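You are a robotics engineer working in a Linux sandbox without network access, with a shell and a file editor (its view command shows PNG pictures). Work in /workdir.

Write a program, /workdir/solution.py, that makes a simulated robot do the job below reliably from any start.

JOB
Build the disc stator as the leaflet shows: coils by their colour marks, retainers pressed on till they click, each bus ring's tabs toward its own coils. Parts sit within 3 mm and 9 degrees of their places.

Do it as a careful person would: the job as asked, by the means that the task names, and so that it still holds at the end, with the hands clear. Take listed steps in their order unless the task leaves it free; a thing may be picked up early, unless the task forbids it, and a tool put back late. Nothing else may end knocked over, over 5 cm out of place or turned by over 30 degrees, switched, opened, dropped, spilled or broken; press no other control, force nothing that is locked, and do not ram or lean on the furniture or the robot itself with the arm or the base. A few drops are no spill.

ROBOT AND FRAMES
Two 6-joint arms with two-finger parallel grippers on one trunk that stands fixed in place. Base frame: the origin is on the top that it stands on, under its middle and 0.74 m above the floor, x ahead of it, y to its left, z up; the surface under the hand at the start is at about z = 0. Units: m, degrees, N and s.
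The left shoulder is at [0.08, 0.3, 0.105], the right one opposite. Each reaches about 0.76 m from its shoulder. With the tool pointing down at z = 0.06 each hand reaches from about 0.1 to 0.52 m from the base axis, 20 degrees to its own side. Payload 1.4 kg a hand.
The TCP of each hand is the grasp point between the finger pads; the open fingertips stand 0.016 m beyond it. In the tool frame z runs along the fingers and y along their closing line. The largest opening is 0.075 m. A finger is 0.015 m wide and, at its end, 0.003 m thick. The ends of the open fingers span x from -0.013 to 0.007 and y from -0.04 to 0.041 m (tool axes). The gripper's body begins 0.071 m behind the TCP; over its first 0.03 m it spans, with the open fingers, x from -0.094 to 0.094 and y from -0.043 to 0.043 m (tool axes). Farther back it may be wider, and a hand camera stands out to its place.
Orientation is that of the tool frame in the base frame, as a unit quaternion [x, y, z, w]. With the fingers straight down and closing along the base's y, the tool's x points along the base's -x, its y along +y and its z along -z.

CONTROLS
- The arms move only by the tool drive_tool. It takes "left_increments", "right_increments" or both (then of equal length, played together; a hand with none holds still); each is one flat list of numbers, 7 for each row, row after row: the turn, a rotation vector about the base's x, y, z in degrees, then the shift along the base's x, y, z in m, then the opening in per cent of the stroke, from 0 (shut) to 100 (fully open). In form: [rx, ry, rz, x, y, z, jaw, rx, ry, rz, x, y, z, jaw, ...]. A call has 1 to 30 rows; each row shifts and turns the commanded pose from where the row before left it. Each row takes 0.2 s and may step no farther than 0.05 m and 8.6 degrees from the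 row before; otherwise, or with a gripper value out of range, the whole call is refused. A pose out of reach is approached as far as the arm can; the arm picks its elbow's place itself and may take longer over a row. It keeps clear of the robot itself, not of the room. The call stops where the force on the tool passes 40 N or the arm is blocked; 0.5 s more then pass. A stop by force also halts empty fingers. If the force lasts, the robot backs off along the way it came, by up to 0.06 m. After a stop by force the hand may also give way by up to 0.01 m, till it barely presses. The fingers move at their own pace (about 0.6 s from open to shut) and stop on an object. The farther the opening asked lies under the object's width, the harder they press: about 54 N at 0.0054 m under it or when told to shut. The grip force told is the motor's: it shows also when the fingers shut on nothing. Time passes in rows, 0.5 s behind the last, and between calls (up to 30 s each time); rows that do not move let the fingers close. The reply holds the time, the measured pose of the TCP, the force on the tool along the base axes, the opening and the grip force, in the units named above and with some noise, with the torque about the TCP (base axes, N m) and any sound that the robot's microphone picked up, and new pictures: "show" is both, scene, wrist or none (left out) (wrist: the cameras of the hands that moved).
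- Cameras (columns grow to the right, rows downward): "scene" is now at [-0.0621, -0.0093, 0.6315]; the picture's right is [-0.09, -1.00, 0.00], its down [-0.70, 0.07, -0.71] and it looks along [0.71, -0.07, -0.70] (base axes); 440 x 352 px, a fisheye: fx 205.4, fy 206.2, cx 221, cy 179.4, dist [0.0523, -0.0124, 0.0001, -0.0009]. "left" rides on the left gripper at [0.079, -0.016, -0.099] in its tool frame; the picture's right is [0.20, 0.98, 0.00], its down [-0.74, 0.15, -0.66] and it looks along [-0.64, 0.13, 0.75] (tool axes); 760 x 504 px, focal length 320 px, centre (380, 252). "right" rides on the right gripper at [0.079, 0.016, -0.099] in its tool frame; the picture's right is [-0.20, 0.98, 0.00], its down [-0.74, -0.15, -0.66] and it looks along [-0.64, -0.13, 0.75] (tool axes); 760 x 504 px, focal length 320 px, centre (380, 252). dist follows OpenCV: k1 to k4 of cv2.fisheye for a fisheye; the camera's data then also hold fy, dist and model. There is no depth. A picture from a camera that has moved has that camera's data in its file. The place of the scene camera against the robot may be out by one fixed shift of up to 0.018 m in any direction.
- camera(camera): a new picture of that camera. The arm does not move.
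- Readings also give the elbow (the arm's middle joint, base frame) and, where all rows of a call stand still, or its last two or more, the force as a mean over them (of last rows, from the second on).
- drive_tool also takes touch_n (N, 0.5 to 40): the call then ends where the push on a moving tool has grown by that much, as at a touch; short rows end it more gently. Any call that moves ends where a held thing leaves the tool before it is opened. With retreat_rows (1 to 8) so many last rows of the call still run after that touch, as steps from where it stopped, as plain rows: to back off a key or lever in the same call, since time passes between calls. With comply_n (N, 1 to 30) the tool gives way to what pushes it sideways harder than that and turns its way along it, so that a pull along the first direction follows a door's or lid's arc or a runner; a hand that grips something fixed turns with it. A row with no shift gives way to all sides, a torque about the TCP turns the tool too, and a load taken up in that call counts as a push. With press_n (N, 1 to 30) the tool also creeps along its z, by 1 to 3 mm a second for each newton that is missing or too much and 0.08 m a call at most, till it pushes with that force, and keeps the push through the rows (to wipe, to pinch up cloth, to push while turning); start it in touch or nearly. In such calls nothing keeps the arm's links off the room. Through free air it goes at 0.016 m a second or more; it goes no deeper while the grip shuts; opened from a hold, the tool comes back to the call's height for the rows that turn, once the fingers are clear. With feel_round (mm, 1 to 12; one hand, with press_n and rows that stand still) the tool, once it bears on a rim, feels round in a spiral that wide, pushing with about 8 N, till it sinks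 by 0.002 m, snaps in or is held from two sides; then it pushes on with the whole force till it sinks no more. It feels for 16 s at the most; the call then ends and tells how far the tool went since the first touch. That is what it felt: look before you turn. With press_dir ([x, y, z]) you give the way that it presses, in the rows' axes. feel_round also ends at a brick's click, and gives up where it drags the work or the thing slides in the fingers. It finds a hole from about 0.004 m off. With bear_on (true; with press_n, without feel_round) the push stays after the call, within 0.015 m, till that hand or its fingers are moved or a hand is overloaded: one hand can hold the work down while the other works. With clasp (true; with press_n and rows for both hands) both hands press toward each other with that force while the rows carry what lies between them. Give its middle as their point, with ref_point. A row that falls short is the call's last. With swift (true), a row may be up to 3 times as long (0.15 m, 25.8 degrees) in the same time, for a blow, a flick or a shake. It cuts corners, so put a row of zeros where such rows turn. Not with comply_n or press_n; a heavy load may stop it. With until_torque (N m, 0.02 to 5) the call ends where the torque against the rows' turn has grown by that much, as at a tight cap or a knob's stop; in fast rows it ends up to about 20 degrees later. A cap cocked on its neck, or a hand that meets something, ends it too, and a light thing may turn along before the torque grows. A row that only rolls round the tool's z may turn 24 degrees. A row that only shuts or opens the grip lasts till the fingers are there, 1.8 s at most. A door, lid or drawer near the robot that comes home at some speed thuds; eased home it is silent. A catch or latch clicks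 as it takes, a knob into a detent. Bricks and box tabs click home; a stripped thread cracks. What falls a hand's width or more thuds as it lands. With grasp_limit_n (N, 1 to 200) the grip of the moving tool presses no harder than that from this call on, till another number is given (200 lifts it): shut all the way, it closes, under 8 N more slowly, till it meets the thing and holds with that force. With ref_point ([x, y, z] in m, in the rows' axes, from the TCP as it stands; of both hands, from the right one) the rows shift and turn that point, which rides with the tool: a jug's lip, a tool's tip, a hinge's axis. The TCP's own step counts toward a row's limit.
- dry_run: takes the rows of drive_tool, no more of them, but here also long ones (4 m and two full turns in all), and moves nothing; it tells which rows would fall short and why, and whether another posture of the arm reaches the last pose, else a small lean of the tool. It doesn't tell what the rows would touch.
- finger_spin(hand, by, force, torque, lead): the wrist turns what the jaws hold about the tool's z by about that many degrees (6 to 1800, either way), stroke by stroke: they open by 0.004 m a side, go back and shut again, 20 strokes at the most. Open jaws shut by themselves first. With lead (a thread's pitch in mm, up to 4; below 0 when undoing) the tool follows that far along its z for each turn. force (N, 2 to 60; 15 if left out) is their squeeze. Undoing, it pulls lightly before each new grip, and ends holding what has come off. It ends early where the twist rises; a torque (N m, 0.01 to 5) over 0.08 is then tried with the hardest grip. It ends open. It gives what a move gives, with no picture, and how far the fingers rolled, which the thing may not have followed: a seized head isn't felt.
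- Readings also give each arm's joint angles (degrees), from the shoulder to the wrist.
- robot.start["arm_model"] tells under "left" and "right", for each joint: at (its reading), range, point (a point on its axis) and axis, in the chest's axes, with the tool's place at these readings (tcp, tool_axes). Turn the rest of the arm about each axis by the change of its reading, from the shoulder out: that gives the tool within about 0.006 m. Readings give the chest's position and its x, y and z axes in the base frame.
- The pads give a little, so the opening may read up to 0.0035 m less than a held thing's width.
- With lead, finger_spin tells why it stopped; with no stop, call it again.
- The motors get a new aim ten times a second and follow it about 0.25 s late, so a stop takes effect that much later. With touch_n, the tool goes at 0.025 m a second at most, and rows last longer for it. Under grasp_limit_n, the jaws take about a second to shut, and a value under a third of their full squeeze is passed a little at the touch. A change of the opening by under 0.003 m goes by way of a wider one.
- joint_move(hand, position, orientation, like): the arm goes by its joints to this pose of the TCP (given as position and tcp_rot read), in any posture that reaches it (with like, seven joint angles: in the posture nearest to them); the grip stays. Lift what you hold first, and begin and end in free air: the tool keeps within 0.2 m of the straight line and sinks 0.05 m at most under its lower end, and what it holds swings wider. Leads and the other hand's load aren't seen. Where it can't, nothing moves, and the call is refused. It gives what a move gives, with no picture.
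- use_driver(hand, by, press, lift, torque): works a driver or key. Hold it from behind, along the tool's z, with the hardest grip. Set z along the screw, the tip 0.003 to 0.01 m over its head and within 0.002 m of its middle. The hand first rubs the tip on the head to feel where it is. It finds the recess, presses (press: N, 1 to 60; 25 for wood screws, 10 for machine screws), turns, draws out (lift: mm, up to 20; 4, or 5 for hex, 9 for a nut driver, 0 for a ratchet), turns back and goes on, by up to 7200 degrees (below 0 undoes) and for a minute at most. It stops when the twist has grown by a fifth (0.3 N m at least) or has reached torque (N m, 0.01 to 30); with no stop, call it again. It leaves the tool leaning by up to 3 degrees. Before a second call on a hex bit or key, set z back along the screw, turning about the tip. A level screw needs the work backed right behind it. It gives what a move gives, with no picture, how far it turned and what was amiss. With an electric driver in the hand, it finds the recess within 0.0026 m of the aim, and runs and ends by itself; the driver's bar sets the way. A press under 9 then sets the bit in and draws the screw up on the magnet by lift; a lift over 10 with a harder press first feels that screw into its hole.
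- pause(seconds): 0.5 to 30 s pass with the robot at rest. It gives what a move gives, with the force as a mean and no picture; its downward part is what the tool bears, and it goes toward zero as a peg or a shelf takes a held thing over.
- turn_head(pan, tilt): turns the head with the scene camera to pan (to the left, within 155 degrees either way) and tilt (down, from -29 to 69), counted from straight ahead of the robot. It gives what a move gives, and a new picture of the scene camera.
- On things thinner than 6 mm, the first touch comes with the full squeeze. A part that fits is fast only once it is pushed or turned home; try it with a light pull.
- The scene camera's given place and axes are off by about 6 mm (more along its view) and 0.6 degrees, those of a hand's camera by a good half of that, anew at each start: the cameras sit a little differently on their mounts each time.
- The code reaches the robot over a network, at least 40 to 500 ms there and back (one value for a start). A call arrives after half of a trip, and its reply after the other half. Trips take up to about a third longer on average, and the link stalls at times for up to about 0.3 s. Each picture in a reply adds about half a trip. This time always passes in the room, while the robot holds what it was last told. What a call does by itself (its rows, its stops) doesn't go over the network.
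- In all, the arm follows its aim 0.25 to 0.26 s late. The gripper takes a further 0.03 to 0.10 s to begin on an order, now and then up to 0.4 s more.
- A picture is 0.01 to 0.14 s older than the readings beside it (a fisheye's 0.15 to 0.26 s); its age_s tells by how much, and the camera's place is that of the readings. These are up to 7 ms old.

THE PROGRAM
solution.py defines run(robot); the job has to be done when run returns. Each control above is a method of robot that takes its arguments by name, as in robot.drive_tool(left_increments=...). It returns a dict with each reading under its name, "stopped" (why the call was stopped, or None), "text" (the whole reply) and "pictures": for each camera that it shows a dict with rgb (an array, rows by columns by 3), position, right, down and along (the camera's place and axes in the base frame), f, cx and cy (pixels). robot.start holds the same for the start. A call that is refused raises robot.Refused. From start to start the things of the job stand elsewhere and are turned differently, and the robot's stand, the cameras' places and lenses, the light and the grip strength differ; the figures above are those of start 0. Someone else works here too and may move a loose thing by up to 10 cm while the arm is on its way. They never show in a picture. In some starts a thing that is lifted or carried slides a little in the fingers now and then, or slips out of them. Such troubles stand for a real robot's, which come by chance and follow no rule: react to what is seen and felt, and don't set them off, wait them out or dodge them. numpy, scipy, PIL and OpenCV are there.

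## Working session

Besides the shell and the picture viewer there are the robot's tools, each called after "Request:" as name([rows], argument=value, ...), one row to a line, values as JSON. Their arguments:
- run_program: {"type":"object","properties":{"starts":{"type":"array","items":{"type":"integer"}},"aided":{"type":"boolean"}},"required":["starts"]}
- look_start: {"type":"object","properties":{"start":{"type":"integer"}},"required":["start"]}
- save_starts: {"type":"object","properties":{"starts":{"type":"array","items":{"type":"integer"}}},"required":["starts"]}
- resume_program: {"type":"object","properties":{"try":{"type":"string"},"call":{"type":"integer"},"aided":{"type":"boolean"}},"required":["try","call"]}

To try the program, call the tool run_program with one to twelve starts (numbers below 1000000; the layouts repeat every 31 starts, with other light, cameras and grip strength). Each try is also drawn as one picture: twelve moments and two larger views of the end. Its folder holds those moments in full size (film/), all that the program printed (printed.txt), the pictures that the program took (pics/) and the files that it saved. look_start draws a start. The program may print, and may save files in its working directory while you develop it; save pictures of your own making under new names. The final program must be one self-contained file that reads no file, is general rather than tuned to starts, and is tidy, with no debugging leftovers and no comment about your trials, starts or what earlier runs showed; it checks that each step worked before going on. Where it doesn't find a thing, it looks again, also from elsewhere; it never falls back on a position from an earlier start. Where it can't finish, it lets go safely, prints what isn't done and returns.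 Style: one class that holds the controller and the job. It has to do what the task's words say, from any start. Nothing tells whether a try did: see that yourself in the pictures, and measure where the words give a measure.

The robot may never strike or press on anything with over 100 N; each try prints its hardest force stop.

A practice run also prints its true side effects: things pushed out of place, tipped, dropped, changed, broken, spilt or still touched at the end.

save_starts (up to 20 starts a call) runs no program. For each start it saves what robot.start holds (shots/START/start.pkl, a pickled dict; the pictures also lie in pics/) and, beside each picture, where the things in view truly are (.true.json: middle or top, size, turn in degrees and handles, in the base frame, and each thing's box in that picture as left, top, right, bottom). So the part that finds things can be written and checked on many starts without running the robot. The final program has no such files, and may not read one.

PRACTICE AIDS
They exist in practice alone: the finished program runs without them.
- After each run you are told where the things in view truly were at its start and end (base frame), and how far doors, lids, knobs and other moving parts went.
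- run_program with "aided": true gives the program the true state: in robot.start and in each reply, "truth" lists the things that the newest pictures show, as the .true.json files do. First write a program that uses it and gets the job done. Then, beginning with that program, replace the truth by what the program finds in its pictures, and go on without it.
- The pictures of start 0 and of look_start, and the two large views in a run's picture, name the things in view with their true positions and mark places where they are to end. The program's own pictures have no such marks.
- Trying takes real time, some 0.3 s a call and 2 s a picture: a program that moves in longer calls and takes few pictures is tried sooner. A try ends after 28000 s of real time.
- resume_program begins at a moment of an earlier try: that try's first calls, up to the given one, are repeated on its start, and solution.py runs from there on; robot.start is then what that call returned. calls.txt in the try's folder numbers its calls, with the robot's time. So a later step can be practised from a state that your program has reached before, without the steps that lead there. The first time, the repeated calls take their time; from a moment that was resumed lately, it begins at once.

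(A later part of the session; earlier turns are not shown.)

```bash
cd /workdir/src; cat d_job.py
```

```text
# ---------------------------------------------------------------- the job

class StatorBuilder:
    """Finds the parts, fits them to the yoke one by one and checks each. An action that goes wrong
    raises RuntimeError; the next one is then chosen from what the cameras show."""

    def __init__(self, robot):
        self.robot = robot
        self.arms = [describe_arm(robot.start, name) for name in ('left', 'right')]
        self.body = [(COLUMN, place) for place in (flat(), *(arm.base for arm in self.arms))]
        self.clicked = False    # whether a catch was last heard to take, rather than to let go
        self.read(robot.start)
        self.tables = {}        # the table's colour as each camera sees it
        self.yoke = self.leaflet = None
        self.scene_shift = flat()
        self.stator = YOKE      # the yoke's shape with the parts that are on their seats
        self.loose = []         # the other things on the table, in the base frame
        self.lost = None        # where a part was when it got away
        self.missed = []        # the tool's poses at which the present part could not be gripped
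        self.shifts = 0         # how often the present part has been set down
        self.seat_costs = {}
        self.sides = cycle((80, -80, 0))
        teeth = [flat(yaw=60 * k) @ flat(PIN_RADIUS * MM) for k in range(6)]
        seats = [(COILS[k % 3], teeth[k], COIL_SEAT) for k in (0, 3, 1, 4, 2, 5)]
        seats += [(RETAINER, tooth, TOOTH_TOP) for tooth in teeth]
        seats += [(RINGS[colour], flat(yaw=60 * colour), HUB_TOP + 8 * colour) for colour in range(3)]
        self.seats = [Record(shape=shape, pose=raised(place, level * MM + shape.half)) for shape, place, level in seats]

    def build(self):
        try:
            self.prepare()
            while self.seats:
                self.fit_next()
        except (RuntimeError, LookupError, self.robot.Refused) as trouble:
            print(f'Stopped: {trouble}.')
        for action, arm in product((self.set_down, self.set_down, self.let_go, self.park), self.arms):
            if arm.held or action == self.park:
                with suppress(RuntimeError, self.robot.Refused):
                    action(arm)
        missing = ', '.join(seat.shape.name for seat in self.seats)
        print(f'Not fitted: {missing}.' if missing else 'The stator is built.')

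    def prepare(self):
        for arm in self.arms:
            self.calibrate_camera(arm)
            self.park(arm)
        scene = self.scene_view()
        guess = self.find_yoke(scene)
        turns = [flat(0.58, 0.1, yaw=yaw) for yaw in range(-24, 25, 2)]
        self.leaflet = search(scene, LEAFLET, turns, grid(0.007, 0.15, 0.35, 0), 0.01)[0][1]
        places = [self.calibrate_arm(arm, guess) for arm in self.arms]
        middle = np.mean(places, axis=0)
        for arm, place in zip(self.arms, places):
            arm.shift = frame(place=middle - place)
        self.scene_shift = frame(place=middle - guess[:3, 3])
        self.yoke, self.leaflet = frame(self.yoke[:3, :3], middle), self.scene_shift @ self.leaflet
        self.survey()

    def fit_next(self):
        """Works on till one more part is on its seat."""
        shape, count = self.seats[0].shape, len(self.seats)
        self.missed, self.shifts = [], 0
        for _ in range(40):
            try:
                self.advance(shape)
            except RuntimeError as trouble:
                print(f'Planning afresh for a {shape.name}: {trouble}.')
            if len(self.seats) < count:
                print(f'Fitted a {shape.name}.')
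                return
        raise RuntimeError(f'a {shape.name} could not be fitted')

    def advance(self, shape):
        """Takes the next action that brings a part of that shape nearer to a seat."""
        self.seat_costs = {}
        arm = next((arm for arm in self.arms if arm.held), None)
        if arm is None:
            self.find(shape)
            if self.free(shape):
                self.fetch(shape)
            return
        seat = self.choose_seat(arm, arm.held.shape, inverse(arm.held.pose), arm.held.width, True)
        if arm.held.shape is shape and arm.held.tries and np.isfinite(seat.cost):
            arm.held.tries -= 1
            self.insert(arm, seat.seat, seat.pose)
        else:
            self.set_down(arm)
            if self.shifts > 1:
                self.look_at(self.yoke, next(self.sides))

    def free(self, shape):
        return [seat for seat in self.seats if seat.shape is shape]

    def spare(self, shape):
        return [part for part in self.loose if part.shape is shape]

    # ------------------------------------------------------------ motion

    def read(self, reply):
        self.reply, sound = reply, reply.get('heard') or ''
        if 'snap' in sound or 'pop' in sound:
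            self.clicked = 'pop' not in sound
        for arm in self.arms:
            told = np.radians(reply[f'{arm.name}_joint angles'])[JOINTS]
            angles = unchain(arm, read_pose(reply, arm.name), told)
            arm.angles, arm.width = told if angles is None else angles, reply[f'{arm.name}_grip_width']

    def drive(self, arm, postures, **options):
        """Sends one row for each posture. Tells whether nothing stopped the arm."""
        for batch in batches(arm, postures):
            self.read(self.robot.drive_tool(**batch, **options))
            if arm.held and (arm.width < 5 * MM or 'left the tool' in self.reply['text']):
                self.lost, arm.held = tool_pose(arm), None
                self.set_jaws(arm, STROKE)
                raise RuntimeError('it slipped out of the fingers')
            if self.reply['stopped']:
                return False
        return True

    def move(self, arm, *goals, pace=0.01, **options):
        """Goes straight from pose to pose, leaving out what is out of reach. Tells whether nothing stopped it."""
        path = [arm.angles]
        for pose in (start @ nudge(share * offset(start, goal)) for start, goal in zip((tool_pose(arm),) + goals, goals)
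                     for share in np.linspace(0, 1, 2 + int(distance(start, goal) / 0.005))[1:]):
            angles = solve(arm, pose, path[-1], True)
            if angles is not None and distance(pose, tool_pose(arm, path[-1])) < 0.03:
                path.append(angles)
        return self.drive(arm, paced(arm, path, pace), **options)

    def approach(self, arm, goal):
        """Comes down onto a pose close by, as the sticky joints then come to rest alike each time."""
        above = backed(goal, max(5 * MM, tool_pose(arm)[2, 3] - goal[2, 3] - 2 * MM))
        return self.move(arm, above, goal, pace=0.003, touch_n=12)

    def travel(self, arm, goal):
        """Goes up, across and down to a pose, with the other arm parked."""
        self.get_ready(arm)
        self.cross(arm, goal)

    def cross(self, arm, goal):
        """Goes up, across and down to a pose. A hand that comes too near the robot gets clear to the front."""
        angles = solve(arm, goal, None, True)
        if angles is None:
            raise RuntimeError('the place is out of reach')
        for _ in range(3):
            if self.drive(arm, paced(arm, route(arm, angles), 0.04)) and alike(goal, tool_pose(arm), 0.02, 5):
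                return
            stopped, text = self.reply['stopped'], self.reply['text']
            if "robot's body" in text:
                self.move(arm, flat(0.04) @ tool_pose(arm))
            if stopped and 'left the tool' not in text:
                break
        raise RuntimeError('the arm was held up on its way')

    def is_clear(self, arm, *goals):
        """Whether the arm would keep off the robot's body and the parked arm on its way through poses in
        reach, and all round them."""
        self.get_ready(arm)
        way = paced(arm, route(arm, solve(arm, goals[0], None, True)), 0.04)
        around = [solve(arm, flat(x, y) @ goal, way[-1], True) for goal in goals for x, y in polygon(0.008, 4)]
        around = [angles for angles in around if angles is not None]
        postures = np.array([*way[::-(len(way) // (ROWS - len(around)) + 1)][::-1], *around]) + arm.bias / 2
        return 'would meet' not in self.robot.dry_run(**batches(arm, postures)[0])['text']

    def get_ready(self, arm):
        """Parks the other arm, and has empty fingers open with the next move."""
        if not arm.held:
            arm.opening = STROKE
        for other in self.arms:
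            if other is not arm:
                self.park(other)

    def park(self, arm):
        goal = arm.base @ flat(yaw=40 * arm.side) @ flat(0.21, z=0.13) @ pointing(0)
        if distance(tool_pose(arm), goal) > 0.04:
            self.cross(arm, goal)

    def set_jaws(self, arm, opening):
        arm.opening = min(opening, STROKE)
        self.drive(arm, [arm.angles] * 3)

    # ------------------------------------------------------------ calibration

    def calibrate_camera(self, arm):
        """Finds how the camera sits on its mount from the outline of the open fingers, over another
        background if need be."""
        picture, fingers = self.robot.start['pictures'][arm.name], finger_shape(arm.width)
        self.tables[arm.name] = make_view(picture, given_pose(picture)).table
        for heading in (30, -20, 60, 0):
            view = make_view(picture, arm.mount, self.tables[arm.name])
            guess = search(view, fingers, [flat()], grid(1.5 * MM, 12 * MM, 12 * MM, 12 * MM), MM)[0][1]
            found = fit(view, fingers, guess, [], (5, 5, 5, 0.25, 0.25, 0.25))
            if found.share > 0.85:
                arm.eye = inverse(found.pose) @ arm.mount
                return
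            self.cross(arm, arm.base @ flat(yaw=heading * arm.side) @ flat(0.24, z=0.14) @ pointing(0))
            picture = self.robot.camera(camera=arm.name)['pictures'][arm.name]
        raise RuntimeError(f'the {arm.name} camera does not show its fingers')

    def find_yoke(self, scene):
        turns = [flat(0.33, 0.05, yaw=yaw) for yaw in range(0, 180, 10)]
        for pan in (-15, 35, 10):
            score, pose = search(scene, YOKE, turns, grid(0.008, 0.22, 0.4, 0), 0.007)[0]
            if score > 0.25:
                turns = [pose @ flat(yaw=yaw) for yaw in range(-6, 7, 2)]
                return search(scene, YOKE, turns, grid(0.002, 0.01, 0.01, 0), 0.005)[0][1]
            scene = self.scene_view(pan)
        raise LookupError('the yoke is not in sight')

    def calibrate_arm(self, arm, guess):
        """Fits the errors of an arm's readings to views of the yoke from several postures. Gives the
        yoke's place as that arm has it."""
        sights, self.yoke = [], guess
        for turn, back, pitch, lean in ((0, 0.02, 0, 0), (55, 0.1, 10, 0), (95, 0.02, 0, 8), (0, 0.14, 5, -8),
                                        (-55, 0.08, 0, 8), (-95, 0.02, 0, -8), (-20, 0.06, 20, 0), (25, -0.03, 0, 0)):
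            pose = self.viewpoint(arm, self.yoke, turn, back, pitch, lean)
            if pose is not None:
                with suppress(RuntimeError):
                    self.travel(arm, pose)
                view = self.snap(arm)
                found = self.seek_yoke(view, self.in_hand(arm), 0.06, 5)
                if found.share > 0.6 and found.count > 60:
                    sights.append((arm.angles, inverse(view.pose) @ found.pose, found.information))
                    self.adjust(arm, sights, guess)
        if len(sights) < 2:
            raise LookupError(f'the {arm.name} hand does not find the yoke')
        return self.yoke[:3, 3]

    def adjust(self, arm, sights, guess):
        """Solves for the joints' offsets, the tool's offset and the yoke's place."""
        spread = np.r_[np.radians([1, 1, 1, 1.5, 2.5, 2.5]), [3 * MM] * 3, np.radians([0.4] * 3), 0.015, 0.015, 8]
        play = np.diag(np.r_[[0.6 * MM] * 3, np.radians([0.12] * 3)] ** 2)
        weights = [np.linalg.inv(np.linalg.cholesky(np.linalg.inv(information + np.eye(6)) + play))
                   for _, _, information in sights]

        def misfit(scaled):
            values = scaled * spread
            arm.bias, arm.tip = values[:6], arm.eye @ nudge(values[6:12]) @ inverse(arm.eye)
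            self.yoke = guess @ flat(*values[12:14], yaw=values[14])
            return np.concatenate([weight @ offset(tool_pose(arm, angles) @ arm.eye @ seen, self.yoke)
                                   for weight, (angles, seen, _) in zip(weights, sights)] + [scaled])

        return misfit(least_squares(misfit, np.zeros(15), loss='soft_l1', f_scale=2).x)

    # ------------------------------------------------------------ looking

    def snap(self, arm):
        picture = self.robot.camera(camera=arm.name)['pictures'][arm.name]
        angles = unchain(arm, given_pose(picture) @ inverse(arm.mount), arm.angles)
        arm.angles = arm.angles if angles is None else angles
        return make_view(picture, tool_pose(arm) @ arm.eye, self.tables[arm.name])

    def scene_view(self, pan=10):
        picture = self.robot.turn_head(pan=pan, tilt=58)['pictures']['scene']
        view = make_view(picture, self.scene_shift @ given_pose(picture), self.tables.get('scene'))
        self.tables['scene'] = view.table
        return view

    def in_hand(self, arm):
        """The fingers and what they hold, as shapes and poses."""
        tool = tool_pose(arm)
        return [(finger_shape(arm.width), tool)] + ([(arm.held.shape, tool @ arm.held.pose)] if arm.held else [])

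    def known(self, without=None):
        """The things on the table whose shapes are known, with their poses."""
        parts = [(part.shape, part.pose) for part in self.loose if part is not without and part.shape is not LUMP]
        return parts + [(self.stator, self.yoke), (LEAFLET, self.leaflet)]

    def obstacles(self, near, without=None):
        """Everything that stands on the table near a pose, as shapes and poses."""
        things = [(part.shape, self.grounded(part.shape, part.pose)) for part in self.loose if part is not without]
        things += [(self.stator, levelled(self.yoke))] + self.body
        return [(shape, pose) for shape, pose in things if apart(pose, near) < 0.25] + [(LEAFLET, self.leaflet)]

    def on_table(self, shape, pose):
        """Whether a loose part lies on the table alone."""
        return apart(pose, self.yoke) > YOKE_RADIUS and rest_of(shape, pose) is not None

    def grounded(self, shape, pose):
        """A loose part's pose without the error in height and tilt of the view that showed it."""
        return settled(shape, pose) if self.on_table(shape, pose) else pose

    def seek_yoke(self, view, others, span, tilt):
        turns = [levelled(self.yoke) @ flat(yaw=yaw) for yaw in range(-12, 13, 4)]
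        guess = search(view, self.stator, turns, grid(0.003, span, span, 0), 0.003, others)[0][1]
        return fit(view, self.stator, guess, others, (10, 10, 3 * tilt, tilt, tilt, 5), (14, 10, 8, 5, 3, 3))

    def track_yoke(self, arm, view):
< truncated lines 290-489 >
...t has fallen
        on the yoke comes first; if none can be gripped, what lies in the way is moved."""
        wanted = sorted(self.spare(shape), key=lambda part: apart(part.pose, self.yoke))
        named = [part for part in self.loose if part.shape is not LUMP]
        strays = [part for part in named if apart(part.pose, self.yoke) < YOKE_RADIUS + part.shape.radius / 2]
        others = [part for part in named
                  if part.shape is not shape and any(apart(part.pose, one.pose) < 0.09 for one in wanted)]
        for parts in (strays, wanted, others):
            best = None, None, Record(cost=np.inf)
            for part, arm in sorted(product(parts, self.arms), key=lambda pair: apart(pair[0].pose, pair[1].base)):
                hold = self.best_hold(arm, part.shape, self.grounded(part.shape, part.pose), best[2].cost - 0.5, part)
                best = best if hold.tool is None else (arm, part, hold)
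            if best[0]:
                return best
        return None

    def choose_drag(self, shape):
        """The arm and the part that it draws into the open, with the poses of its shut fingers before they
        touch the part, on the part and at the end; or None."""
        part = min(self.spare(shape), key=lambda part: min(apart(part.pose, place) for _, place in self.body))
        places = [place for place in self.bare_places(shape) if place[0, 3] > 0.16
                  and RADII[0] < min(apart(place, arm.base) for arm in self.arms) < RADII[1]]
        if not (places and self.on_table(shape, part.pose)):
            return None
        spot, options = flat(*part.pose[:2, 3], 6 * MM), []
        shift = np.r_[(min(places, key=lambda place: apart(place, spot)) - spot)[:2, 3], 0]
        ahead = shape.radius * shift / np.linalg.norm(shift)
        things = self.obstacles(spot, part) + self.obstacles(flat(*shift) @ spot, part)
        for arm, heading, pitch, lead in product(self.arms, range(0, 360, 15), (0, 20, -20, -30, 36, -40), (0, 0.35)):
            tool = flat(*lead * ahead) @ spot @ pointing(heading, pitch) @ flat(z=-0.016)
            goals = tool @ flat(z=-0.07), tool, flat(*shift) @ tool
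            cost = abs(pitch) / 9 + 20 * lead + 15 * sum(alike(tool, other, 0.008, 10) for other in self.missed)
            cost += sum(strain(arm, goal, [opening], things, 0.05) for goal, opening in zip(goals, (STROKE, 0, 0)))
            if np.isfinite(cost):
                options.append((cost, arm, goals))
        options.sort(key=lambda option: option[0])
        return next(((arm, part, *goals) for _, arm, goals in options if self.is_clear(arm, *goals)), None)

    def is_bare(self, place, shape, margin):
        return apart(place, self.yoke) > YOKE_RADIUS + shape.radius + margin and all(
            apart(place, part.pose) > part.shape.radius + shape.radius + margin for part in self.loose)

    def bare_places(self, shape):
        places = [flat(x, y) for x, y, _ in grid(0.03, 0.18, 0.45, 0) + (0.29, 0.1, 0)]
        return [place for place in places if self.is_bare(place, shape, 0.03)]

    def choose_spot(self, arm):
        """A free place for the held part from which the way to a seat is short: the pose in which it is
        let go, and the one in which it then lies."""
        shape, tool = arm.held.shape, inverse(arm.held.pose)
        fitter = min(self.arms, key=lambda one: min(self.seat_cost(one, shape, grip_pose(flat(), way, pitch), way.width)
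                                                    for way, pitch in product(shape.grips[:2], PITCHES[:3])))
        places = sorted(self.bare_places(shape),
                        key=lambda place: sum((apart(place, one.base) - 0.28) ** 2 for one in (arm, fitter)))
        for landing in landings(shape, tool, arm.held.width):
            best, count = Record(cost=np.inf), 0
            for place, turn in product(places, (0, 45, -45, 90, -90)):
                heading = bearing(place[:2, 3] - arm.base[:2, 3]) + turn
                place = place @ flat(yaw=heading - bearing(-(landing.pose @ tool)[:2, 0]))
                goal = place @ landing.pose @ tool
                cost = stroke_strain(arm, goal, CARRY, [arm.held.width + PLAY], self.obstacles(place), 0.008)
                if cost < min(6, best.cost):
                    cost += min(self.best_hold(one, shape, place @ landing.final, min(best.cost, 200) - cost).cost
                                for one in self.arms)
                    if cost < best.cost - 0.1 and self.is_clear(arm, backed(goal, CARRY), goal):
                        best = Record(cost=cost, pose=place @ landing.pose, final=place @ landing.final)
                    count += 1
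                    if best.cost < 2 + count / 3 or count > 40:
                        break
            if np.isfinite(best.cost):
                return best
        raise RuntimeError('there is no free place for it')

    # ------------------------------------------------------------ handling

    def refind(self, arm, shape, pose):
        """Looks at the part that lay at that pose; gives it and its pose, turned as it was."""
        view = self.snap(arm)
        self.notice(arm, view)
        options = [(part, part.pose @ flat(yaw=turn) @ flip) for part in self.spare(shape) if part.view is view
                   for turn in range(0, 360, shape.repeat) for flip in [flat()] + [FLIP] * (not len(shape.signs.edges))]
        options = [(part, now) for part, now in options if alike(pose, now, 0.035, 15)]
        if not options:
            self.lost = pose
            self.loose = [part for part in self.loose if part.view is view or apart(part.pose, pose) > 0.015]
            raise RuntimeError('it is no longer as it lay')
        return min(options, key=lambda option: np.linalg.norm(offset(pose, option[1]) * (1, 1, 1, 0.01, 0.01, 0.01)))

    def fetch(self, shape):
        """Picks up a part. If no hold is found, or after each few misses, draws one into the open instead."""
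        ways = [(self.choose_part, self.pick), (self.choose_drag, self.drag)]
        for choose, action in reversed(ways) if len(self.missed) % 5 == 4 else ways:
            choice = choose(shape)
            if choice:
                action(*choice)
                return
        self.look_at(self.spare(shape)[0].pose, next(self.sides), shape)
        raise RuntimeError('no hand gets at it where it lies')

    def drag(self, arm, part, above, start, end):
        """Shifts a part over the table with the shut fingertips in its opening, or pressed on its top."""
        shape, pose = part.shape, self.grounded(part.shape, part.pose)
        self.missed.append(start)
        self.travel(arm, above)
        part, now = self.refind(arm, shape, pose)
        start, shift = frame(place=(now - pose)[:3, 3]) @ start, end @ inverse(start)
        self.set_jaws(arm, 0)
        self.move(arm, raised(start, 2 * pose[2, 3] + 6 * MM), raised(start, -0.015), pace=0.003, touch_n=4)
        self.move(arm, shift @ tool_pose(arm), pace=0.005, press_n=3, press_dir=[0, 0, -1])
        self.move(arm, tool_pose(arm) @ flat(z=-0.06))
        self.set_jaws(arm, STROKE)
        self.forget(part)
        self.lost = shift @ pose
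        self.notice(arm, self.snap(arm))

    def pick(self, arm, part, hold):
        shape, pose, opening = part.shape, self.grounded(part.shape, part.pose), hold.width + PLAY
        self.missed.append(pose @ hold.tool)
        self.travel(arm, backed(pose @ hold.tool, HOVER))
        part, pose = self.refind(arm, shape, pose)
        things = self.obstacles(pose, part)
        if np.isinf(strain(arm, self.grounded(shape, pose) @ hold.tool, [opening], things, MM, True)):
            raise RuntimeError('there is no room for the fingers')
        arm.opening = min(opening, STROKE)
        self.move(arm, backed(pose @ hold.tool, HOVER - 0.008))
        self.move(arm, backed(pose @ hold.tool, MM), touch_n=10)
        for attempt in range(5):
            part, pose = self.refind(arm, shape, pose)
            if alike(pose @ hold.tool, tool_pose(arm), (2 + 0.4 * attempt) * MM, 2.5 + attempt):
                break
            if attempt == 4 or self.reply[f'{arm.name}_ft_force'][2] > 15 or "robot's body" in self.reply['text']:
                self.move(arm, backed(tool_pose(arm), HOVER))
                raise RuntimeError('the fingers do not get around it')
            self.approach(arm, pose @ hold.tool)
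        self.set_jaws(arm, 0)
        if abs(arm.width - hold.width + MM) > 4 * MM:
            self.set_jaws(arm, opening)
            raise RuntimeError('the fingers did not close on it')
        self.forget(part)
        self.missed.pop()
        held = inverse(tool_pose(arm)) @ pose
        held[1, 3] = inverse(hold.tool)[1, 3]
        arm.held = Record(shape=shape, pose=held, width=hold.width, tries=2 * hold.direct)
        self.move(arm, backed(tool_pose(arm), HOVER))
        self.track_held(arm, self.snap(arm))

    def release(self, arm, play, lift):
        width, arm.held = arm.held.width, None
        self.set_jaws(arm, width + play)
        self.move(arm, backed(tool_pose(arm), lift))

    def let_go(self, arm):
        """Lowers the held part onto whatever lies below it."""
        self.press(arm, 0.2, 4)
        self.release(arm, PLAY, HOVER)

    def set_down(self, arm):
        """Puts the held part on a bare piece of the table, as nearly upright as the hold allows."""
        held = arm.held
        spot, pose = self.choose_spot(arm), held.pose
        self.travel(arm, raised(spot.pose, CARRY) @ inverse(held.pose))
        view = self.snap(arm)
        self.track_held(arm, view)
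        self.notice(arm, view)
        if not self.is_bare(spot.pose, held.shape, 0.015):
            raise RuntimeError('the place chosen for it is taken')
        if not alike(pose, held.pose, 0.01, 8):
            raise RuntimeError('it has shifted in the fingers')
        if self.move(arm, raised(spot.pose, 0.015) @ inverse(held.pose), touch_n=8):
            self.move(arm, raised(spot.pose, -0.02) @ inverse(held.pose), pace=0.002, touch_n=4)
        self.shifts += 1
        self.lost = spot.final
        self.record(held.shape, tool_pose(arm) @ held.pose @ inverse(spot.pose) @ spot.final)
        self.release(arm, PLAY, HOVER + 0.005)
        self.set_jaws(arm, STROKE)
        self.notice(arm, self.snap(arm))

    def misplacement(self, arm, target):
        """How the held part lies off a pose in the yoke's frame, by a new picture that shows both."""
        view = self.snap(arm)
        if not self.track_held(arm, view):
            raise RuntimeError('it is not made out in the fingers')
        if not self.track_yoke(arm, view):
            raise RuntimeError('the yoke is not made out')
        return offset(self.yoke @ target, tool_pose(arm) @ arm.held.pose)

    def line_up(self, arm, target, height):
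        """Brings the held part so high over a pose in the yoke's frame."""
        above = raised(target, height)
        for attempt in range(12):
            error = self.misplacement(arm, above)
            if np.isinf(self.seat_strain(arm, arm.held.shape, target, inverse(arm.held.pose), True)):
                raise RuntimeError('the hand cannot bring it onto that seat as it is held')
            if (np.linalg.norm(error[:2]) < (0.6 + 0.1 * attempt) * MM and abs(error[2]) < 2.5 * MM
                    and np.abs(error[3:]).max() < np.radians(1.5 + 0.15 * attempt)):
                return
            left = error * np.r_[[0.25 * (np.linalg.norm(error[:2]) < 2 * MM)] * 2, 0, 0, 0, 0]
            self.approach(arm, self.yoke @ above @ nudge(left) @ inverse(arm.held.pose))
        raise RuntimeError('it does not line up with its seat')

    def press(self, arm, depth, force):
        """Goes down till the push has grown by that force."""
        self.move(arm, raised(tool_pose(arm), -depth), pace=0.003, touch_n=force)

    def insert(self, arm, seat, target):
        """Lowers the held part onto a seat and lets go. A retainer must click, or be seen to lie as low
        as one that has."""
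        shape = arm.held.shape
        entry = shape.entry + shape.half - target[2, 3]
        self.travel(arm, levelled(self.yoke) @ raised(target, entry + 12 * MM) @ inverse(arm.held.pose))
        for _ in range(3):
            self.line_up(arm, target, entry + 3 * MM)
            self.clicked = False
            for force in (6, 12):
                self.press(arm, entry + 13 * MM, force)
                height = 0 if self.clicked else self.misplacement(arm, target)[2]
                if not 3.5 * MM < height < entry - MM:
                    break
            if height < 4 * MM:
                break
            self.move(arm, raised(tool_pose(arm), entry + 8 * MM - height), touch_n=10)
        else:
            raise RuntimeError('it does not go onto its seat')
        self.release(arm, 6 * MM, entry + 12 * MM)
        height = self.inspect(arm, seat)
        if shape is RETAINER and (self.clicked or height < 4 * MM):
            self.press_home(arm, seat)
            height = self.inspect(arm, seat)
        if not (self.clicked or height < 1.6 * MM if shape is RETAINER else height < 3 * MM):
            self.lost = self.yoke
            raise RuntimeError('it is not seen on its seat')
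        self.fill(seat)

    def press_home(self, arm, seat):
        """Presses on a retainer's top with the shut fingertips, which cannot draw it out of its catch again."""
        opening, points = arm.opening, apply(tool_pose(arm), finger_points(0))
        tip = points[points[:, 2] < points[:, 2].min() + MM].mean(axis=0)
        above = frame(place=raised(self.yoke @ seat.pose, seat.shape.half + 12 * MM)[:3, 3] - tip) @ tool_pose(arm)
        self.move(arm, above)
        self.set_jaws(arm, 0)
        for force in (8, 16):
            self.press(arm, 0.035, force)
            if self.clicked:
                break
        self.move(arm, raised(tool_pose(arm), 0.016))
        self.set_jaws(arm, opening)

    def inspect(self, arm, seat):
        view = self.snap(arm)
        self.track_yoke(arm, view)
        return self.height_on(arm, view, seat)

    def height_on(self, arm, view, seat):
        """How high over a seat the view shows its part; infinite if it isn't there."""
        target = self.yoke @ seat.pose
        found = fit(view, seat.shape, target, self.in_hand(arm) + [(self.stator, self.yoke)], (1, 1, 5, 2, 2, 3))
        height = offset(target, found.pose)[2]
        seen = found.share > 0.55 and found.count >= 25 and alike(raised(target, max(height, 0)), found.pose, 3 * MM, 6)
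        return height if seen else np.inf

    def fill(self, seat):
        self.seats = [other for other in self.seats if other is not seat]
        self.loose = [part for part in self.loose if distance(part.pose, self.yoke @ seat.pose) > 0.01]
        self.stator = joined([(self.stator, flat()), (seat.shape, seat.pose)])


def run(robot):
    StatorBuilder(robot).build()
```

```bash
cd /workdir/src; sed -n 286,492p d_job.py
```

```text
        guess = search(view, self.stator, turns, grid(0.003, span, span, 0), 0.003, others)[0][1]
        return fit(view, self.stator, guess, others, (10, 10, 3 * tilt, tilt, tilt, 5), (14, 10, 8, 5, 3, 3))

    def track_yoke(self, arm, view):
        """Updates the yoke's pose to what this view shows. Tells whether it was made out. The parts on it
        help to find it, but they have play, so its own edges decide."""
        hand, bare = self.in_hand(arm), Record(edges=YOKE.edges, bodies=self.stator.bodies)
        found = fit(view, self.stator, levelled(self.yoke), hand, (4, 4, 3, 0.8, 0.8, 1.5), (8, 5, 3, 3))
        if found.share < 0.6:
            found = max(found, self.seek_yoke(view, hand, 0.11, 2), key=lambda entry: entry.share)
        if found.share < 0.5 or found.count < 40:
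            return False
        self.yoke = fit(view, bare, found.pose, hand, (1, 1, 1, 0.4, 0.4, 0.4), (3, 2, 2)).pose
        return True

    def track_held(self, arm, view):
        """Updates how the held part lies in the fingers, where it may have slid down or pivoted. Tells
        whether it was made out."""
        tool, held, fingers = tool_pose(arm), arm.held, self.in_hand(arm)[:1]
        found = fit(view, held.shape, tool @ held.pose, fingers, (0.7, 0.7, 0.7, 1, 1, 2))
        if found.share < 0.8:
            poses = [raised(tool @ held.pose, -slide * MM) for slide in (2.5, 5, 7.5)]
            found = bettered(found, [fit(view, held.shape, pose, fingers, (1, 1, 2, 2, 2, 2), (5, 3, 2, 2))
                                     for pose in poses])
        if found.share < 0.75:
            tip = flat(z=0.012)
            turns = [tool @ tip @ nudge([0, 0, 0, 0, pivot, 0]) @ inverse(tip) @ held.pose
                     for pivot in np.radians(np.arange(-42, 43, 6))]
            shifts = grid(1.5 * MM, 12 * MM, 1.5 * MM, 12 * MM) @ tool[:3, :3].T
            found = bettered(found, [fit(view, held.shape, pose, fingers, (5, 5, 5, 10, 10, 10))
                                     for _, pose in search(view, held.shape, turns, shifts, 1.2 * MM, fingers)[:4]])
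        if found.share > 0.5:
            held.pose = inverse(tool) @ found.pose
        return found.share > 0.5

    def viewpoint(self, arm, target, turn=0, back=0, pitch=0, lean=0):
        """A pose from which the hand's camera sees a place on the table, or None."""
        heading = bearing(target[:2, 3] - arm.base[:2, 3]) + turn
        for farther, pitched in product(np.arange(0, 0.25, 0.03), (pitch, pitch + 12)):
            pose = flat(*target[:2, 3], CRUISE, heading) @ flat(-back - farther) @ pointing(0, pitched, lean)
            if strain(arm, pose, [STROKE], self.obstacles(pose), 0.012) < 2 and self.is_clear(arm, pose):
                return pose
        return None

    def look_at(self, target, turn=0, sought=None):
        """Looks at a place with the nearer hand, from the given side if it can."""
        arms = sorted(self.arms, key=lambda arm: apart(arm.base, target))
        for arm, more in product(arms, (0, 40, -40, 80, -80, 120, -120)):
            pose = self.viewpoint(arm, target, turn + more)
            if pose is not None:
                with suppress(RuntimeError):
                    self.travel(arm, pose)
                self.notice(arm, self.snap(arm), sought)
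                return

    def notice(self, arm, view, sought=None):
        """Updates all that a hand's view shows. A sought shape is also looked for on top of other things."""
        found = fit(view, LEAFLET, self.leaflet, self.in_hand(arm), (15, 15, 0.5, 0.2, 0.2, 3), (20, 10, 4, 2))
        if found.count >= 12 and found.share > 0.7:
            self.leaflet = levelled(found.pose)
        in_sight = apart(self.yoke, view.pose) < 0.25 and image_of(view, self.yoke[None, :3, 3])[1]
        tracked = in_sight and self.track_yoke(arm, view)
        if tracked and sought is not RETAINER:
            for seat in self.free(sought):
                if self.height_on(arm, view, seat) < 3 * MM:
                    self.fill(seat)
        for part in list(self.loose):
            if apart(part.pose, view.pose) < 0.35:
                self.review(arm, view, part)
        for shapes in (*zip(COILS, RINGS), [RETAINER]):
            anywhere = any(shape is sought for shape in shapes)
            self.discover(arm, view, shapes, anywhere, 0 if anywhere and tracked else YOKE_RADIUS + 0.012)

    def review(self, arm, view, part):
        """Measures a known part anew, or forgets it, if the view shows enough of its place."""
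        shape, pose, others = part.shape, self.grounded(part.shape, part.pose), self.in_hand(arm) + self.known(part)
        if len(visible(view, shape, pose, others)) < 0.4 * len(facing(view, shape, pose)):
            return
        if not hidden(view, pose[None, :3, 3], self.body, 0.035):
            self.forget(part)
        if shape is not LUMP:
            found = max((fit(view, shape, start, others, (5, 5, 4, 2, 2, 5)) for start in (pose, part.pose)),
                        key=lambda entry: entry.share)
            if found.share < 0.8:
                pixel = image_of(view, pose[None, :3, 3])[0][0]
                again = identify(view, [shape], pixel, others, not self.on_table(shape, pose))
                found = again if again.shape and again.share > found.share + 0.05 else found
            if found.share > SURE:
                self.forget(part)
                self.record(shape, right_way_up(view, shape, found.pose, others, pose[:3, 2]), view)

    def discover(self, arm, view, shapes, anywhere, keep_off):
        """Identifies the patches of one shade that aren't known things, as far as they keep off the yoke."""
        tried = []
        for _ in range(12):
            others = self.in_hand(arm) + self.known()
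            pixels = blobs(view, shapes[0].shade, others, anywhere)
            places = ((pixel, flat(*ground(view, pixel, 0.012))) for pixel in pixels)
            pixel, place = next(((pixel, place) for pixel, place in places
                                 if apart(place, view.pose) < 0.35 and apart(place, self.yoke) >= keep_off
                                 and all(np.linalg.norm(pixel - other) > 8 for other in tried)), (None, None))
            if pixel is None:
                return
            tried.append(pixel)
            found = identify(view, shapes, pixel, others, anywhere)
            if found.shape and apart(found.pose, self.yoke) >= keep_off - 0.005:
                self.record(found.shape, right_way_up(view, found.shape, found.pose, others), view)
            elif (apart(place, self.yoke) > 0.125 and amid_table(view, place[:3, 3])
                  and all(apart(place, part.pose) > 0.045 for part in self.loose)):
                self.loose.append(Record(shape=LUMP, pose=standing(LUMP, place), view=view))

    def record(self, shape, pose, view=None):
        """Notes a loose part, in place of what was thought to lie there."""
        self.loose = [part for part in self.loose if apart(part.pose, pose)
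                      > (0.05 if part.shape is LUMP else 0.022 * (part.shape.shade == shape.shade))]
        self.loose.append(Record(shape=shape, pose=pose, view=view))

    def forget(self, part):
        self.loose = [other for other in self.loose if other is not part]

    def survey(self):
        """Has a hand look at every patch in the scene camera's picture that is not a known part."""
        for arm in self.arms:
            self.park(arm)
        scene, fixed = self.scene_view(), [(self.stator, self.yoke), (LEAFLET, self.leaflet)]
        hints = [(flat(*ground(scene, pixel, 0.012)), shade)
                 for shade in (RED, YELLOW, BLUE, WHITE) for pixel in blobs(scene, shade, fixed)]
        for place, shade in sorted(hints, key=lambda hint: -hint[0][1, 3]):
            if (min(apart(place, arm.base) for arm in self.arms) < 0.7 and apart(place, self.yoke) > YOKE_RADIUS + 0.008
                    and all(part.shape.shade != shade or apart(part.pose, place) > 0.03 for part in self.loose)):
                self.look_at(place)

    def find(self, shape):
        """Looks again, and from elsewhere, till a part is known for each free seat of that shape."""
        def lacking():
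            return len(self.spare(shape)) < len(self.free(shape))

        if lacking() and self.lost is not None:
            self.look_at(self.lost, 0, shape)
        if lacking():
            self.survey()
        places = [part.pose for part in self.spare(LUMP)] + [self.yoke] + [self.lost] * (self.lost is not None)
        sweep = [(arm.base @ flat(yaw=heading * arm.side) @ flat(radius), 0)
                 for radius, heading in product((0.3, 0.45, 0.17), (40, 0, 75, -40, -80)) for arm in self.arms]
        for place, turn in [(place, turn) for turn in (0, 80, -80) for place in places] + sweep:
            if lacking():
                self.look_at(place, turn, shape)
        self.lost = None
        if lacking() and not self.spare(shape):
            raise LookupError(f'no {shape.name} is found')

    # ------------------------------------------------------------ planning

    def seat_strain(self, arm, shape, target, tool, lenient=False):
        """The strain of lowering a part, with the tool so on it, to a pose in the yoke's frame."""
        if tool[2, 2] > -np.cos(np.radians(27)):
            return np.inf
        lift, width = shape.entry + shape.half + 12 * MM - target[2, 3], shape.grips[0].width
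        return stroke_strain(arm, levelled(self.yoke) @ target @ tool, lift, (width, width + 6 * MM),
                             self.obstacles(self.yoke), 2.8 * MM, lenient)

    def choose_seat(self, arm, shape, tool, width, lenient=False):
        """The free seat, and the part's pose on it, that an arm reaches best with its tool so on the part."""
        best = Record(cost=np.inf)
        for seat, turn in product(self.free(shape), range(0, 360, shape.repeat)):
            if width == shape.grips[0].width and best.cost > 0.5:
                cost = self.seat_strain(arm, shape, seat.pose @ flat(yaw=turn), tool, lenient)
                best = Record(cost=cost, seat=seat, pose=seat.pose @ flat(yaw=turn)) if cost < best.cost else best
        return best

    def seat_cost(self, arm, shape, tool, width):
        """The cost of the best seat, which is the same for all holds that the part's symmetry makes alike."""
        tool = flat(yaw=-((bearing(tool[:2, 1]) + 1) // shape.repeat * shape.repeat)) @ tool
        key = arm.name, shape.name, *tool.round(3).ravel()
        if key not in self.seat_costs:
            self.seat_costs[key] = self.choose_seat(arm, shape, tool, width).cost + 3 * apart(arm.base, self.yoke)
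        return self.seat_costs[key]

    def best_hold(self, arm, shape, pose, bound, part=None):
        """The hold on a part lying so that leads to a seat most easily, if any costs less than the bound.
        A detour is a hold by which the part is first set down elsewhere, or turned."""
        best, things, lying = Record(cost=bound, tool=None), self.obstacles(pose, part), rest_of(shape, pose)
        detour = 12 * (1 + self.shifts)
        least = detour + TURN_COST * (lying.turns - 1) if lying and lying.turns else 0
        stubs = [(Record(bodies=shape.bodies[1:]), flat())]
        for pitch, way in product(PITCHES, shape.grips):
            cost = abs(pitch) / 6 + way.cost
            if cost + least >= best.cost or abs(pose[2, :3] @ way.axis) > 0.6:
                continue
            tool = grip_pose(pose, way, pitch)
            if clearance(apply(tool, finger_points(way.width + PLAY)), stubs) > MM:
                cost += stroke_strain(arm, pose @ tool, HOVER, [way.width + PLAY], things, 0.008)
                cost += 15 * sum(alike(pose @ tool, other, 0.015, 10) for other in self.missed)
                if cost + least < best.cost:
                    onward = direct = self.seat_cost(arm, shape, tool, way.width)
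                    if direct > detour and cost + detour < best.cost:
                        onward = min(direct, detour + landings(shape, tool, way.width)[0].cost)
                    goals = backed(pose @ tool, HOVER), pose @ tool
                    if cost + onward < best.cost and (part is None or self.is_clear(arm, *goals)):
                        best = Record(cost=cost + onward, tool=tool, width=way.width, direct=onward == direct)
        return best

    def choose_part(self, shape):
        """The arm, the part and the hold that lead to a seat most easily, or None. A part that has fallen
        on the yoke comes first; if none can be gripped, what lies in the way is moved."""
        wanted = sorted(self.spare(shape), key=lambda part: apart(part.pose, self.yoke))
        named = [part for part in self.loose if part.shape is not LUMP]
```

```bash
cd /workdir/src; cat a_geometry.py
```

```text
"""Builds the disc stator in the leaflet's order: six coils, six retainers, three bus rings.

Everything is located by fitting the edges of its shape to a hand-camera picture. The cameras are
calibrated on the fingers and the arms on the yoke, and each part is lined up with its seat in a
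picture that shows both. Poses are 4x4 matrices in metres; shapes are drawn in millimetres.
"""
from contextlib import suppress
from functools import cache
from itertools import cycle, product
from types import SimpleNamespace as Record

import cv2
import numpy as np
from scipy.optimize import least_squares
from scipy.spatial import ConvexHull
from scipy.spatial.transform import Rotation

MM = 1e-3
RED, YELLOW, BLUE, WHITE, COPPER, DARK, TABLE, PLAIN = range(8)
COLOURS = ('red', 'yellow', 'blue')
UP = np.array([0., 0, 1])


# ---------------------------------------------------------------- poses

def frame(turn=None, place=(0, 0, 0)):
    pose = np.eye(4)
    if turn is not None:
        pose[:3, :3] = turn
    pose[:3, 3] = place
    return pose


def inverse(pose):
    return frame(pose[:3, :3].T, -pose[:3, :3].T @ pose[:3, 3])


def apply(pose, points):
    return points @ pose[:3, :3].T + pose[:3, 3]


def spin(vector):
    return cv2.Rodrigues(np.array(vector, float))[0]


def nudge(step):
    """The pose of a shift and a rotation vector."""
    return frame(spin(step[3:]), step[:3])


def offset(first, second):
    """The shift and rotation vector that lead from one pose to another, in the first one's axes."""
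    change = inverse(first) @ second
    return np.r_[change[:3, 3], Rotation.from_matrix(change[:3, :3]).as_rotvec()]


def flat(x=0, y=0, z=0, yaw=0):
    return frame(spin([0, 0, np.radians(yaw)]), (x, y, z))


def aligning(start, end):
    """The least turn that takes one unit vector to another."""
    axis = np.cross(start, end) + (1e-9, 0, 0)
    return frame(spin(axis / np.linalg.norm(axis) * np.arccos(np.clip(np.dot(start, end), -1, 1))))


def raised(pose, height):
    return flat(z=height) @ pose


def bearing(vector):
    return np.degrees(np.arctan2(vector[1], vector[0]))


def levelled(pose):
    return flat(*pose[:2, 3], yaw=bearing(pose[:2, 0]))


def apart(first, second):
    return np.linalg.norm(first[:2, 3] - second[:2, 3])


def distance(first, second):
    return np.linalg.norm(first[:3, 3] - second[:3, 3])


def alike(first, second, shift, degrees):
    """Whether two poses differ by less than that along and about each axis."""
    return (np.abs(offset(first, second)) < np.repeat([shift, np.radians(degrees)], 3)).all()


def pointing(heading, pitch=0, lean=0):
    """A tool with its fingers down, its camera looking along the heading."""
    turn = Rotation.from_euler('ZYX', [heading, -pitch, lean], degrees=True).as_matrix()
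    return frame(turn @ np.diag([-1, 1, -1]))


def grid(step, *spans):
    """Shifts along x, y and z, up to the given spans either way."""
    axes = [np.arange(-(span // step), span // step + 1) * step for span in spans]
    return np.stack(np.meshgrid(*axes), -1).reshape(-1, 3)


# ---------------------------------------------------------------- shapes

def arc(radius, start, end, count):
    angles = np.radians(np.linspace(start, end, count))
    return np.c_[np.cos(angles), np.sin(angles)] * radius


def polygon(radius, sides):
    return arc(radius, 0, 360, sides + 1)[:-1]


def trapezoid(inner, outer, short, long):
    return np.array([[inner, -short], [outer, -long], [outer, long], [inner, short]])


def rounded(corners, width, count):
    """The outline that keeps the given distance from a convex polygon."""
    sides = np.roll(corners, -1, axis=0) - corners
    outward = [bearing(side) - 90 for side in sides]
    return np.vstack([corner + arc(width, start, start + (end - start) % 360, count)
                      for corner, start, end in zip(corners, np.roll(outward, 1), outward)])


def lifted(outline, *heights):
    return np.vstack([np.c_[outline, np.full(len(outline), height)] for height in heights]) * MM


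def solid(*corners):
    """A convex body, as its bounding planes."""
    return np.unique(ConvexHull(np.vstack(corners)).equations.round(6), axis=0)


def prism(outline, bottom, top):
    return solid(lifted(outline, bottom, top))


def edges(corners, counts, shade, plane=UP, closed=True, sharp=1, trim=0.12, side=0, face=0):
    """Samples of an outline. Each row holds a point, the directions along and out of the outline, two
    directions that must face the camera for it to show, the shade inside, and how far that shade ends
    there. Side is 1 for the near and -1 for the far side; face is 1 or -1 for above or below the plane."""
    ends = np.roll(corners, -1, axis=0)[:len(corners) - (not closed)]
    rows = []
    for start, end, count in zip(corners, ends, np.broadcast_to(counts, len(ends))):
        along = (end - start) / np.linalg.norm(end - start)
        out = np.cross(along, plane) / np.linalg.norm(np.cross(along, plane))
        ways = np.r_[along, out - side * face * (sharp > 0) * UP, side * out, face * UP]
        for share in np.linspace(trim, 1 - trim, count) if count > 1 else [0.5] * count:
            rows.append(np.r_[start + share * (end - start), ways, shade, sharp])
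    return np.array(rows)


def flanks(outline, heights, shade, sharp=1):
    """Samples of the lines along which an upright wall turns out of sight."""
    normals = (np.roll(outline, -1, axis=0) - outline)[:, ::-1] * (1, -1)
    normals = lifted(normals / np.linalg.norm(normals, axis=1, keepdims=True), 0) / MM
    return np.array([np.r_[corner * MM, height * MM, UP, (before + after) / 2, sign * before, -sign * after,
                           shade, sharp]
                     for corner, before, after in zip(outline, np.roll(normals, 1, axis=0), normals)
                     for height, sign in product(heights, (1, -1))])


def moved(pose, rows):
    ways = rows[:, 3:15].reshape(-1, 4, 3) @ pose[:3, :3].T
    return np.c_[apply(pose, rows[:, :3]), ways.reshape(-1, 12), rows[:, 15:]]


def joined(things):
    """One shape made of several, given as shapes and poses."""
    return Record(edges=np.vstack([moved(pose, shape.edges) for shape, pose in things]),
                  bodies=[planes @ inverse(pose) for shape, pose in things for planes in shape.bodies],
                  patches=[apply(pose, patch) for shape, pose in things for patch in shape.patches])


PIN_RADIUS, DISC_TOP, TOOTH_TOP, PIN_TOP, HUB_TOP, POST_TOP = 51.15, 10, 34.27, 41, 37, 67.2
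COIL_SEAT = 12.1
YOKE_RADIUS = 0.09
FLIP = frame(np.diag([1., -1, -1]))


def yoke_shape():
    """Tooth k lies at 60 k degrees, beside a mark of colour k modulo 3."""
    mark = lifted(np.vstack([arc(87.3, -17.97, 17.97, 17), arc(73.36, 17.97, -17.97, 15)]), DISC_TOP)
    top, foot = lifted(trapezoid(44.25, 58.12, 10.2, 18.83), TOOTH_TOP), trapezoid(42.7, 59.5, 11.2, 20.5)
    tip = lifted(polygon(8.77, 6), POST_TOP)
    core = Record(edges=edges(tip, 4, PLAIN, sharp=0, trim=0.2), patches=[tip],
                  bodies=[prism(polygon(90, 24), 0, DISC_TOP - 1), prism(polygon(15.3, 12), DISC_TOP, HUB_TOP),
                          solid(lifted(polygon(11.6, 6), HUB_TOP, 60), tip)])
    tooth = [solid(lifted(foot, DISC_TOP, 29), top), prism(polygon(3.3, 8) + (PIN_RADIUS, 0), TOOTH_TOP, PIN_TOP)]
    sectors = [Record(edges=np.vstack([edges(mark, [1] * 16 + [6] + [1] * 14 + [6], k % 3, trim=0.18),
                                       edges(top, [5, 10, 5, 6], PLAIN, sharp=0)]), bodies=tooth, patches=[mark])
               for k in range(6)]
    return joined([(core, flat())] + [(sector, flat(yaw=60 * k)) for k, sector in enumerate(sectors)])


def leaflet_shape():
    """The board that leans back from its foot along the y axis."""
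    face = np.array([[55, 210, 80], [0, 210, 0], [0, -210, 0], [55, -210, 80]]) * MM
    back = lifted(trapezoid(0, 193, 210, 210), 0), lifted(trapezoid(180, 193, 210, 210), 265)
    rows = edges(face, [6, 30, 6], WHITE, plane=(-80, 0, 55), closed=False, trim=0.04)
    return Record(edges=rows, bodies=[solid(*back)], patches=[])


def finger_sections(width, side):
    """The four corners of one finger at each of its bends, from the tip up, in the tool's frame."""
    levels = [(16.03, 2.83, -5.91), (-10.95, 7.57, -27.15), (-46, 22.18, -58), (-70, 25, -80)]
    corners = np.array([[(6, thick, z), (6, 0, z), (far, 0, z), (far, thick, z)] for z, thick, far in levels])
    return (corners * MM + (0, width / 2, 0)) * (1, side, 1)


def finger_shape(width):
    rows, pieces = [], []
    for side in (-1, 1):
        sections = finger_sections(width, side)
        outer = edges(sections[:3, 0], [14, 20], DARK, (1, 0, 0), closed=False, trim=0.1)
        inner = edges(np.array([sections[0, 1], sections[0, 2], sections[1, 2]]), [4, 20], DARK, (0, 1, 0),
                      closed=False, trim=0.18)
        outer[:, 6:9], inner[:, 6:9] = (0, side, 0), (0, -side, 0)
        rows += [outer, inner]
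        pieces += [np.vstack(sections[:2]), np.vstack(sections[1:])]
    bodies = [solid(piece) for piece in pieces] + [prism(trapezoid(-94, 10, 65, 65), -150, -65)]
    return Record(edges=np.vstack(rows), bodies=bodies, patches=pieces)


@cache
def finger_points(width):
    """Points over the fingers, for checks of clearance."""
    points = []
    for sections in (finger_sections(width, side) for side in (-1, 1)):
        for low, high, count in zip(sections, sections[1:], (8, 5, 3)):
            slices = np.linspace(low, high, count)
            points += [np.linspace(slices[:, a], slices[:, b], 6).reshape(-1, 3) for a, b in ((0, 3), (1, 2))]
    return np.vstack(points)


HAND_POINTS = np.array(list(product((-108, -45, 10), (-65, -30, 0, 30, 65), (-71, -160)))
                       + [(x, y, z) for x, z in ((62, -115), (96, -85), (112, -103)) for y in (-42, 0, 42)]) * MM


def grips(axis, width, depth, centre=(0, 0, 0), cost=0):
    """The two ways to close on a part along an axis, with the fingertips so deep under the centre."""
    return [Record(axis=sign * np.array(axis, float), width=width * MM, depth=depth * MM, centre=np.array(centre) * MM,
                   cost=cost) for sign in (1, -1)]


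def rest(up, turns, slack):
    """A way to lie on the table: what points up, how many turns it takes to get the part upright, and
    from how many degrees short of it the part tips into it."""
    return Record(up=np.array(up) / np.linalg.norm(up), turns=turns, slack=slack)


def part_shape(name, shade, rows, pieces, signs, **facts):
    """A part, drawn about its middle. The first piece is its bulk; the signs are the points at which a
    picture tells its top from its bottom."""
    corners, bodies = np.vstack(pieces), [solid(piece) for piece in pieces]
    signs = np.array([np.r_[point, UP, [0] * 11] for point in signs])
    return Record(name=name, shade=shade, edges=np.vstack(rows), bodies=bodies, corners=corners, patches=[corners],
                  signs=Record(edges=signs.reshape(-1, 17), bodies=bodies[:1]), half=-corners[:, 2].min(),
                  radius=np.linalg.norm(corners, axis=1).max(), **facts)


def coil_shape(colour):
    """The long side lies toward +x; the leads stand on the short side."""
    window = trapezoid(-8.55, 8.55, 11.3, 21.05)
    rim, counts = rounded(window, 7.97, 4), [0, 0, 0, 9, 1, 1, 1, 18, 1, 1, 1, 9, 0, 0, 0, 10]
    rows = np.vstack([edges(lifted(rim, 11.6), counts, colour, trim=0.05, side=-1, face=1),
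                      edges(lifted(rim, 9.9), counts, colour, trim=0.05, side=1, face=1),
                      edges(lifted(rim, -11.6), counts, colour, trim=0.05, side=1, face=1, sharp=0),
                      edges(lifted(window[::-1], 11.6), [7, 14, 7, 8], colour, sharp=0, face=1),
                      flanks(rounded(window, 6.95, 7), (1, 3, 5, 7), COPPER)])
    leads = [lifted(polygon(2.6, 4) + (-14.5, y), 11.6, 19.4) for y in (-10.9, 10.9)]
    ways = grips((1, 0, 0), 33, 0.6) + grips((0, 1, 0), 58, 2, (8.55, 0, 0), 6)
    ways += grips(UP, 23.2, 4, (5, 19, 0), 6) + grips(UP, 23.2, 4, (5, -19, 0), 6)
    rests = [rest(UP, 0, 28), rest((-1, 0, 0), 1, 16), rest((1, 0, 0), 1, 10), rest((-0.235, 0, -0.972), 2, 0),
             rest((0.495, 0.869, 0), 2, 0), rest((0.495, -0.869, 0), 2, 0)]
    return part_shape(f'{COLOURS[colour]} coil', colour, [rows, moved(FLIP, rows)], [lifted(rim, -11.6, 11.6)] + leads,
                      lifted([(-14.5, -10.9), (-14.5, 10.9)], 14, 15.5, 17),
                      grips=ways, rests=rests, entry=TOOTH_TOP * MM, repeat=360)


def retainer_shape():
    """The hole for the pin is in its underside."""
    rim = polygon(13.82, 72)
    rows = np.vstack([edges(lifted(rim, 5.82), 1, WHITE, sharp=0.65, side=-1, face=1),
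                      edges(lifted(rim, -5.82), 1, WHITE, sharp=0.65, side=1, face=1),
                      edges(lifted(polygon(13.9, 48), 5.2), 1, WHITE, sharp=0, side=1, face=1),
                      flanks(polygon(14, 24), (1, 2.5, 4), WHITE, 0.65)])
    around = lifted(polygon(1, 12), 0) / MM
    ways = [way for axis in around[:6] for way in grips(axis, 28, 1.9)]
    rests = [rest(UP, 0, 30)] + [rest(up, 1, 4) for up in around] + [rest(-UP, 2, 0)]
    return part_shape('retainer', WHITE, [rows, moved(FLIP, rows)], [lifted(polygon(13.9, 24), -5.9, 5.9)],
                      lifted([(0, 0), *polygon(7, 8)], -6), grips=ways, rests=rests, entry=PIN_TOP * MM, repeat=15)


def ring_shape(colour):
    """The tabs lie along x, at two corners of the hexagonal hole. Both faces are alike."""
    rim, tab = polygon(22, 60), trapezoid(23, 32.9, 5.92, 5.92)
    rows = np.vstack([edges(lifted(rim, 3.95), 1, colour, side=-1, face=1),
                      edges(lifted(rim, 3.95), 1, colour, side=1, face=1, sharp=0),
                      edges(lifted(rim, -3.95), 1, colour, side=1, face=1),
                      edges(lifted(polygon(11.87, 6)[::-1], 3.95), 6, colour, sharp=0, trim=0.15, face=1)]
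                     + [edges(lifted(end * tab, 0.22), 5, COPPER, closed=False, trim=0.2, face=1) for end in (1, -1)])
    ways = [way for x, y in arc(1, 36, 144, 5) for way in grips((x, y, 0), 44, 1.95, cost=12 * x * x)]
    return part_shape(f'{COLOURS[colour]} bus ring', colour, [rows, moved(FLIP, rows)],
                      [lifted(polygon(22, 24), -3.95, 3.95), lifted(np.vstack([tab, -tab]), -0.5, 0.5)], [],
                      grips=ways, rests=[rest(UP, 0, 30)], entry=POST_TOP * MM, repeat=180)


def standing(shape, pose):
    """The pose moved straight up or down till the part touches the table."""
    return raised(pose, -apply(pose, shape.corners)[:, 2].min())


def rest_of(shape, pose):
    """The way of lying on the table that a pose is close to, or None."""
    return next((rest for rest in shape.rests if pose[2, :3] @ rest.up > np.cos(np.radians(9))), None)


def settled(shape, pose):
    """A pose that is close to lying on the table, put exactly on it."""
    return standing(shape, pose @ aligning(rest_of(shape, pose).up, pose[2, :3]))


YOKE, LEAFLET, RETAINER = yoke_shape(), leaflet_shape(), retainer_shape()
COILS, RINGS = [coil_shape(colour) for colour in range(3)], [ring_shape(colour) for colour in range(3)]
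LUMP = part_shape('unknown thing', None, [edges(lifted(polygon(24, 12), 16), 1, PLAIN)],
                  [lifted(polygon(24, 12), -16, 16)], [], rests=[])
COLUMN = Record(bodies=[prism(polygon(48, 12), 0, 450)], patches=[])
```

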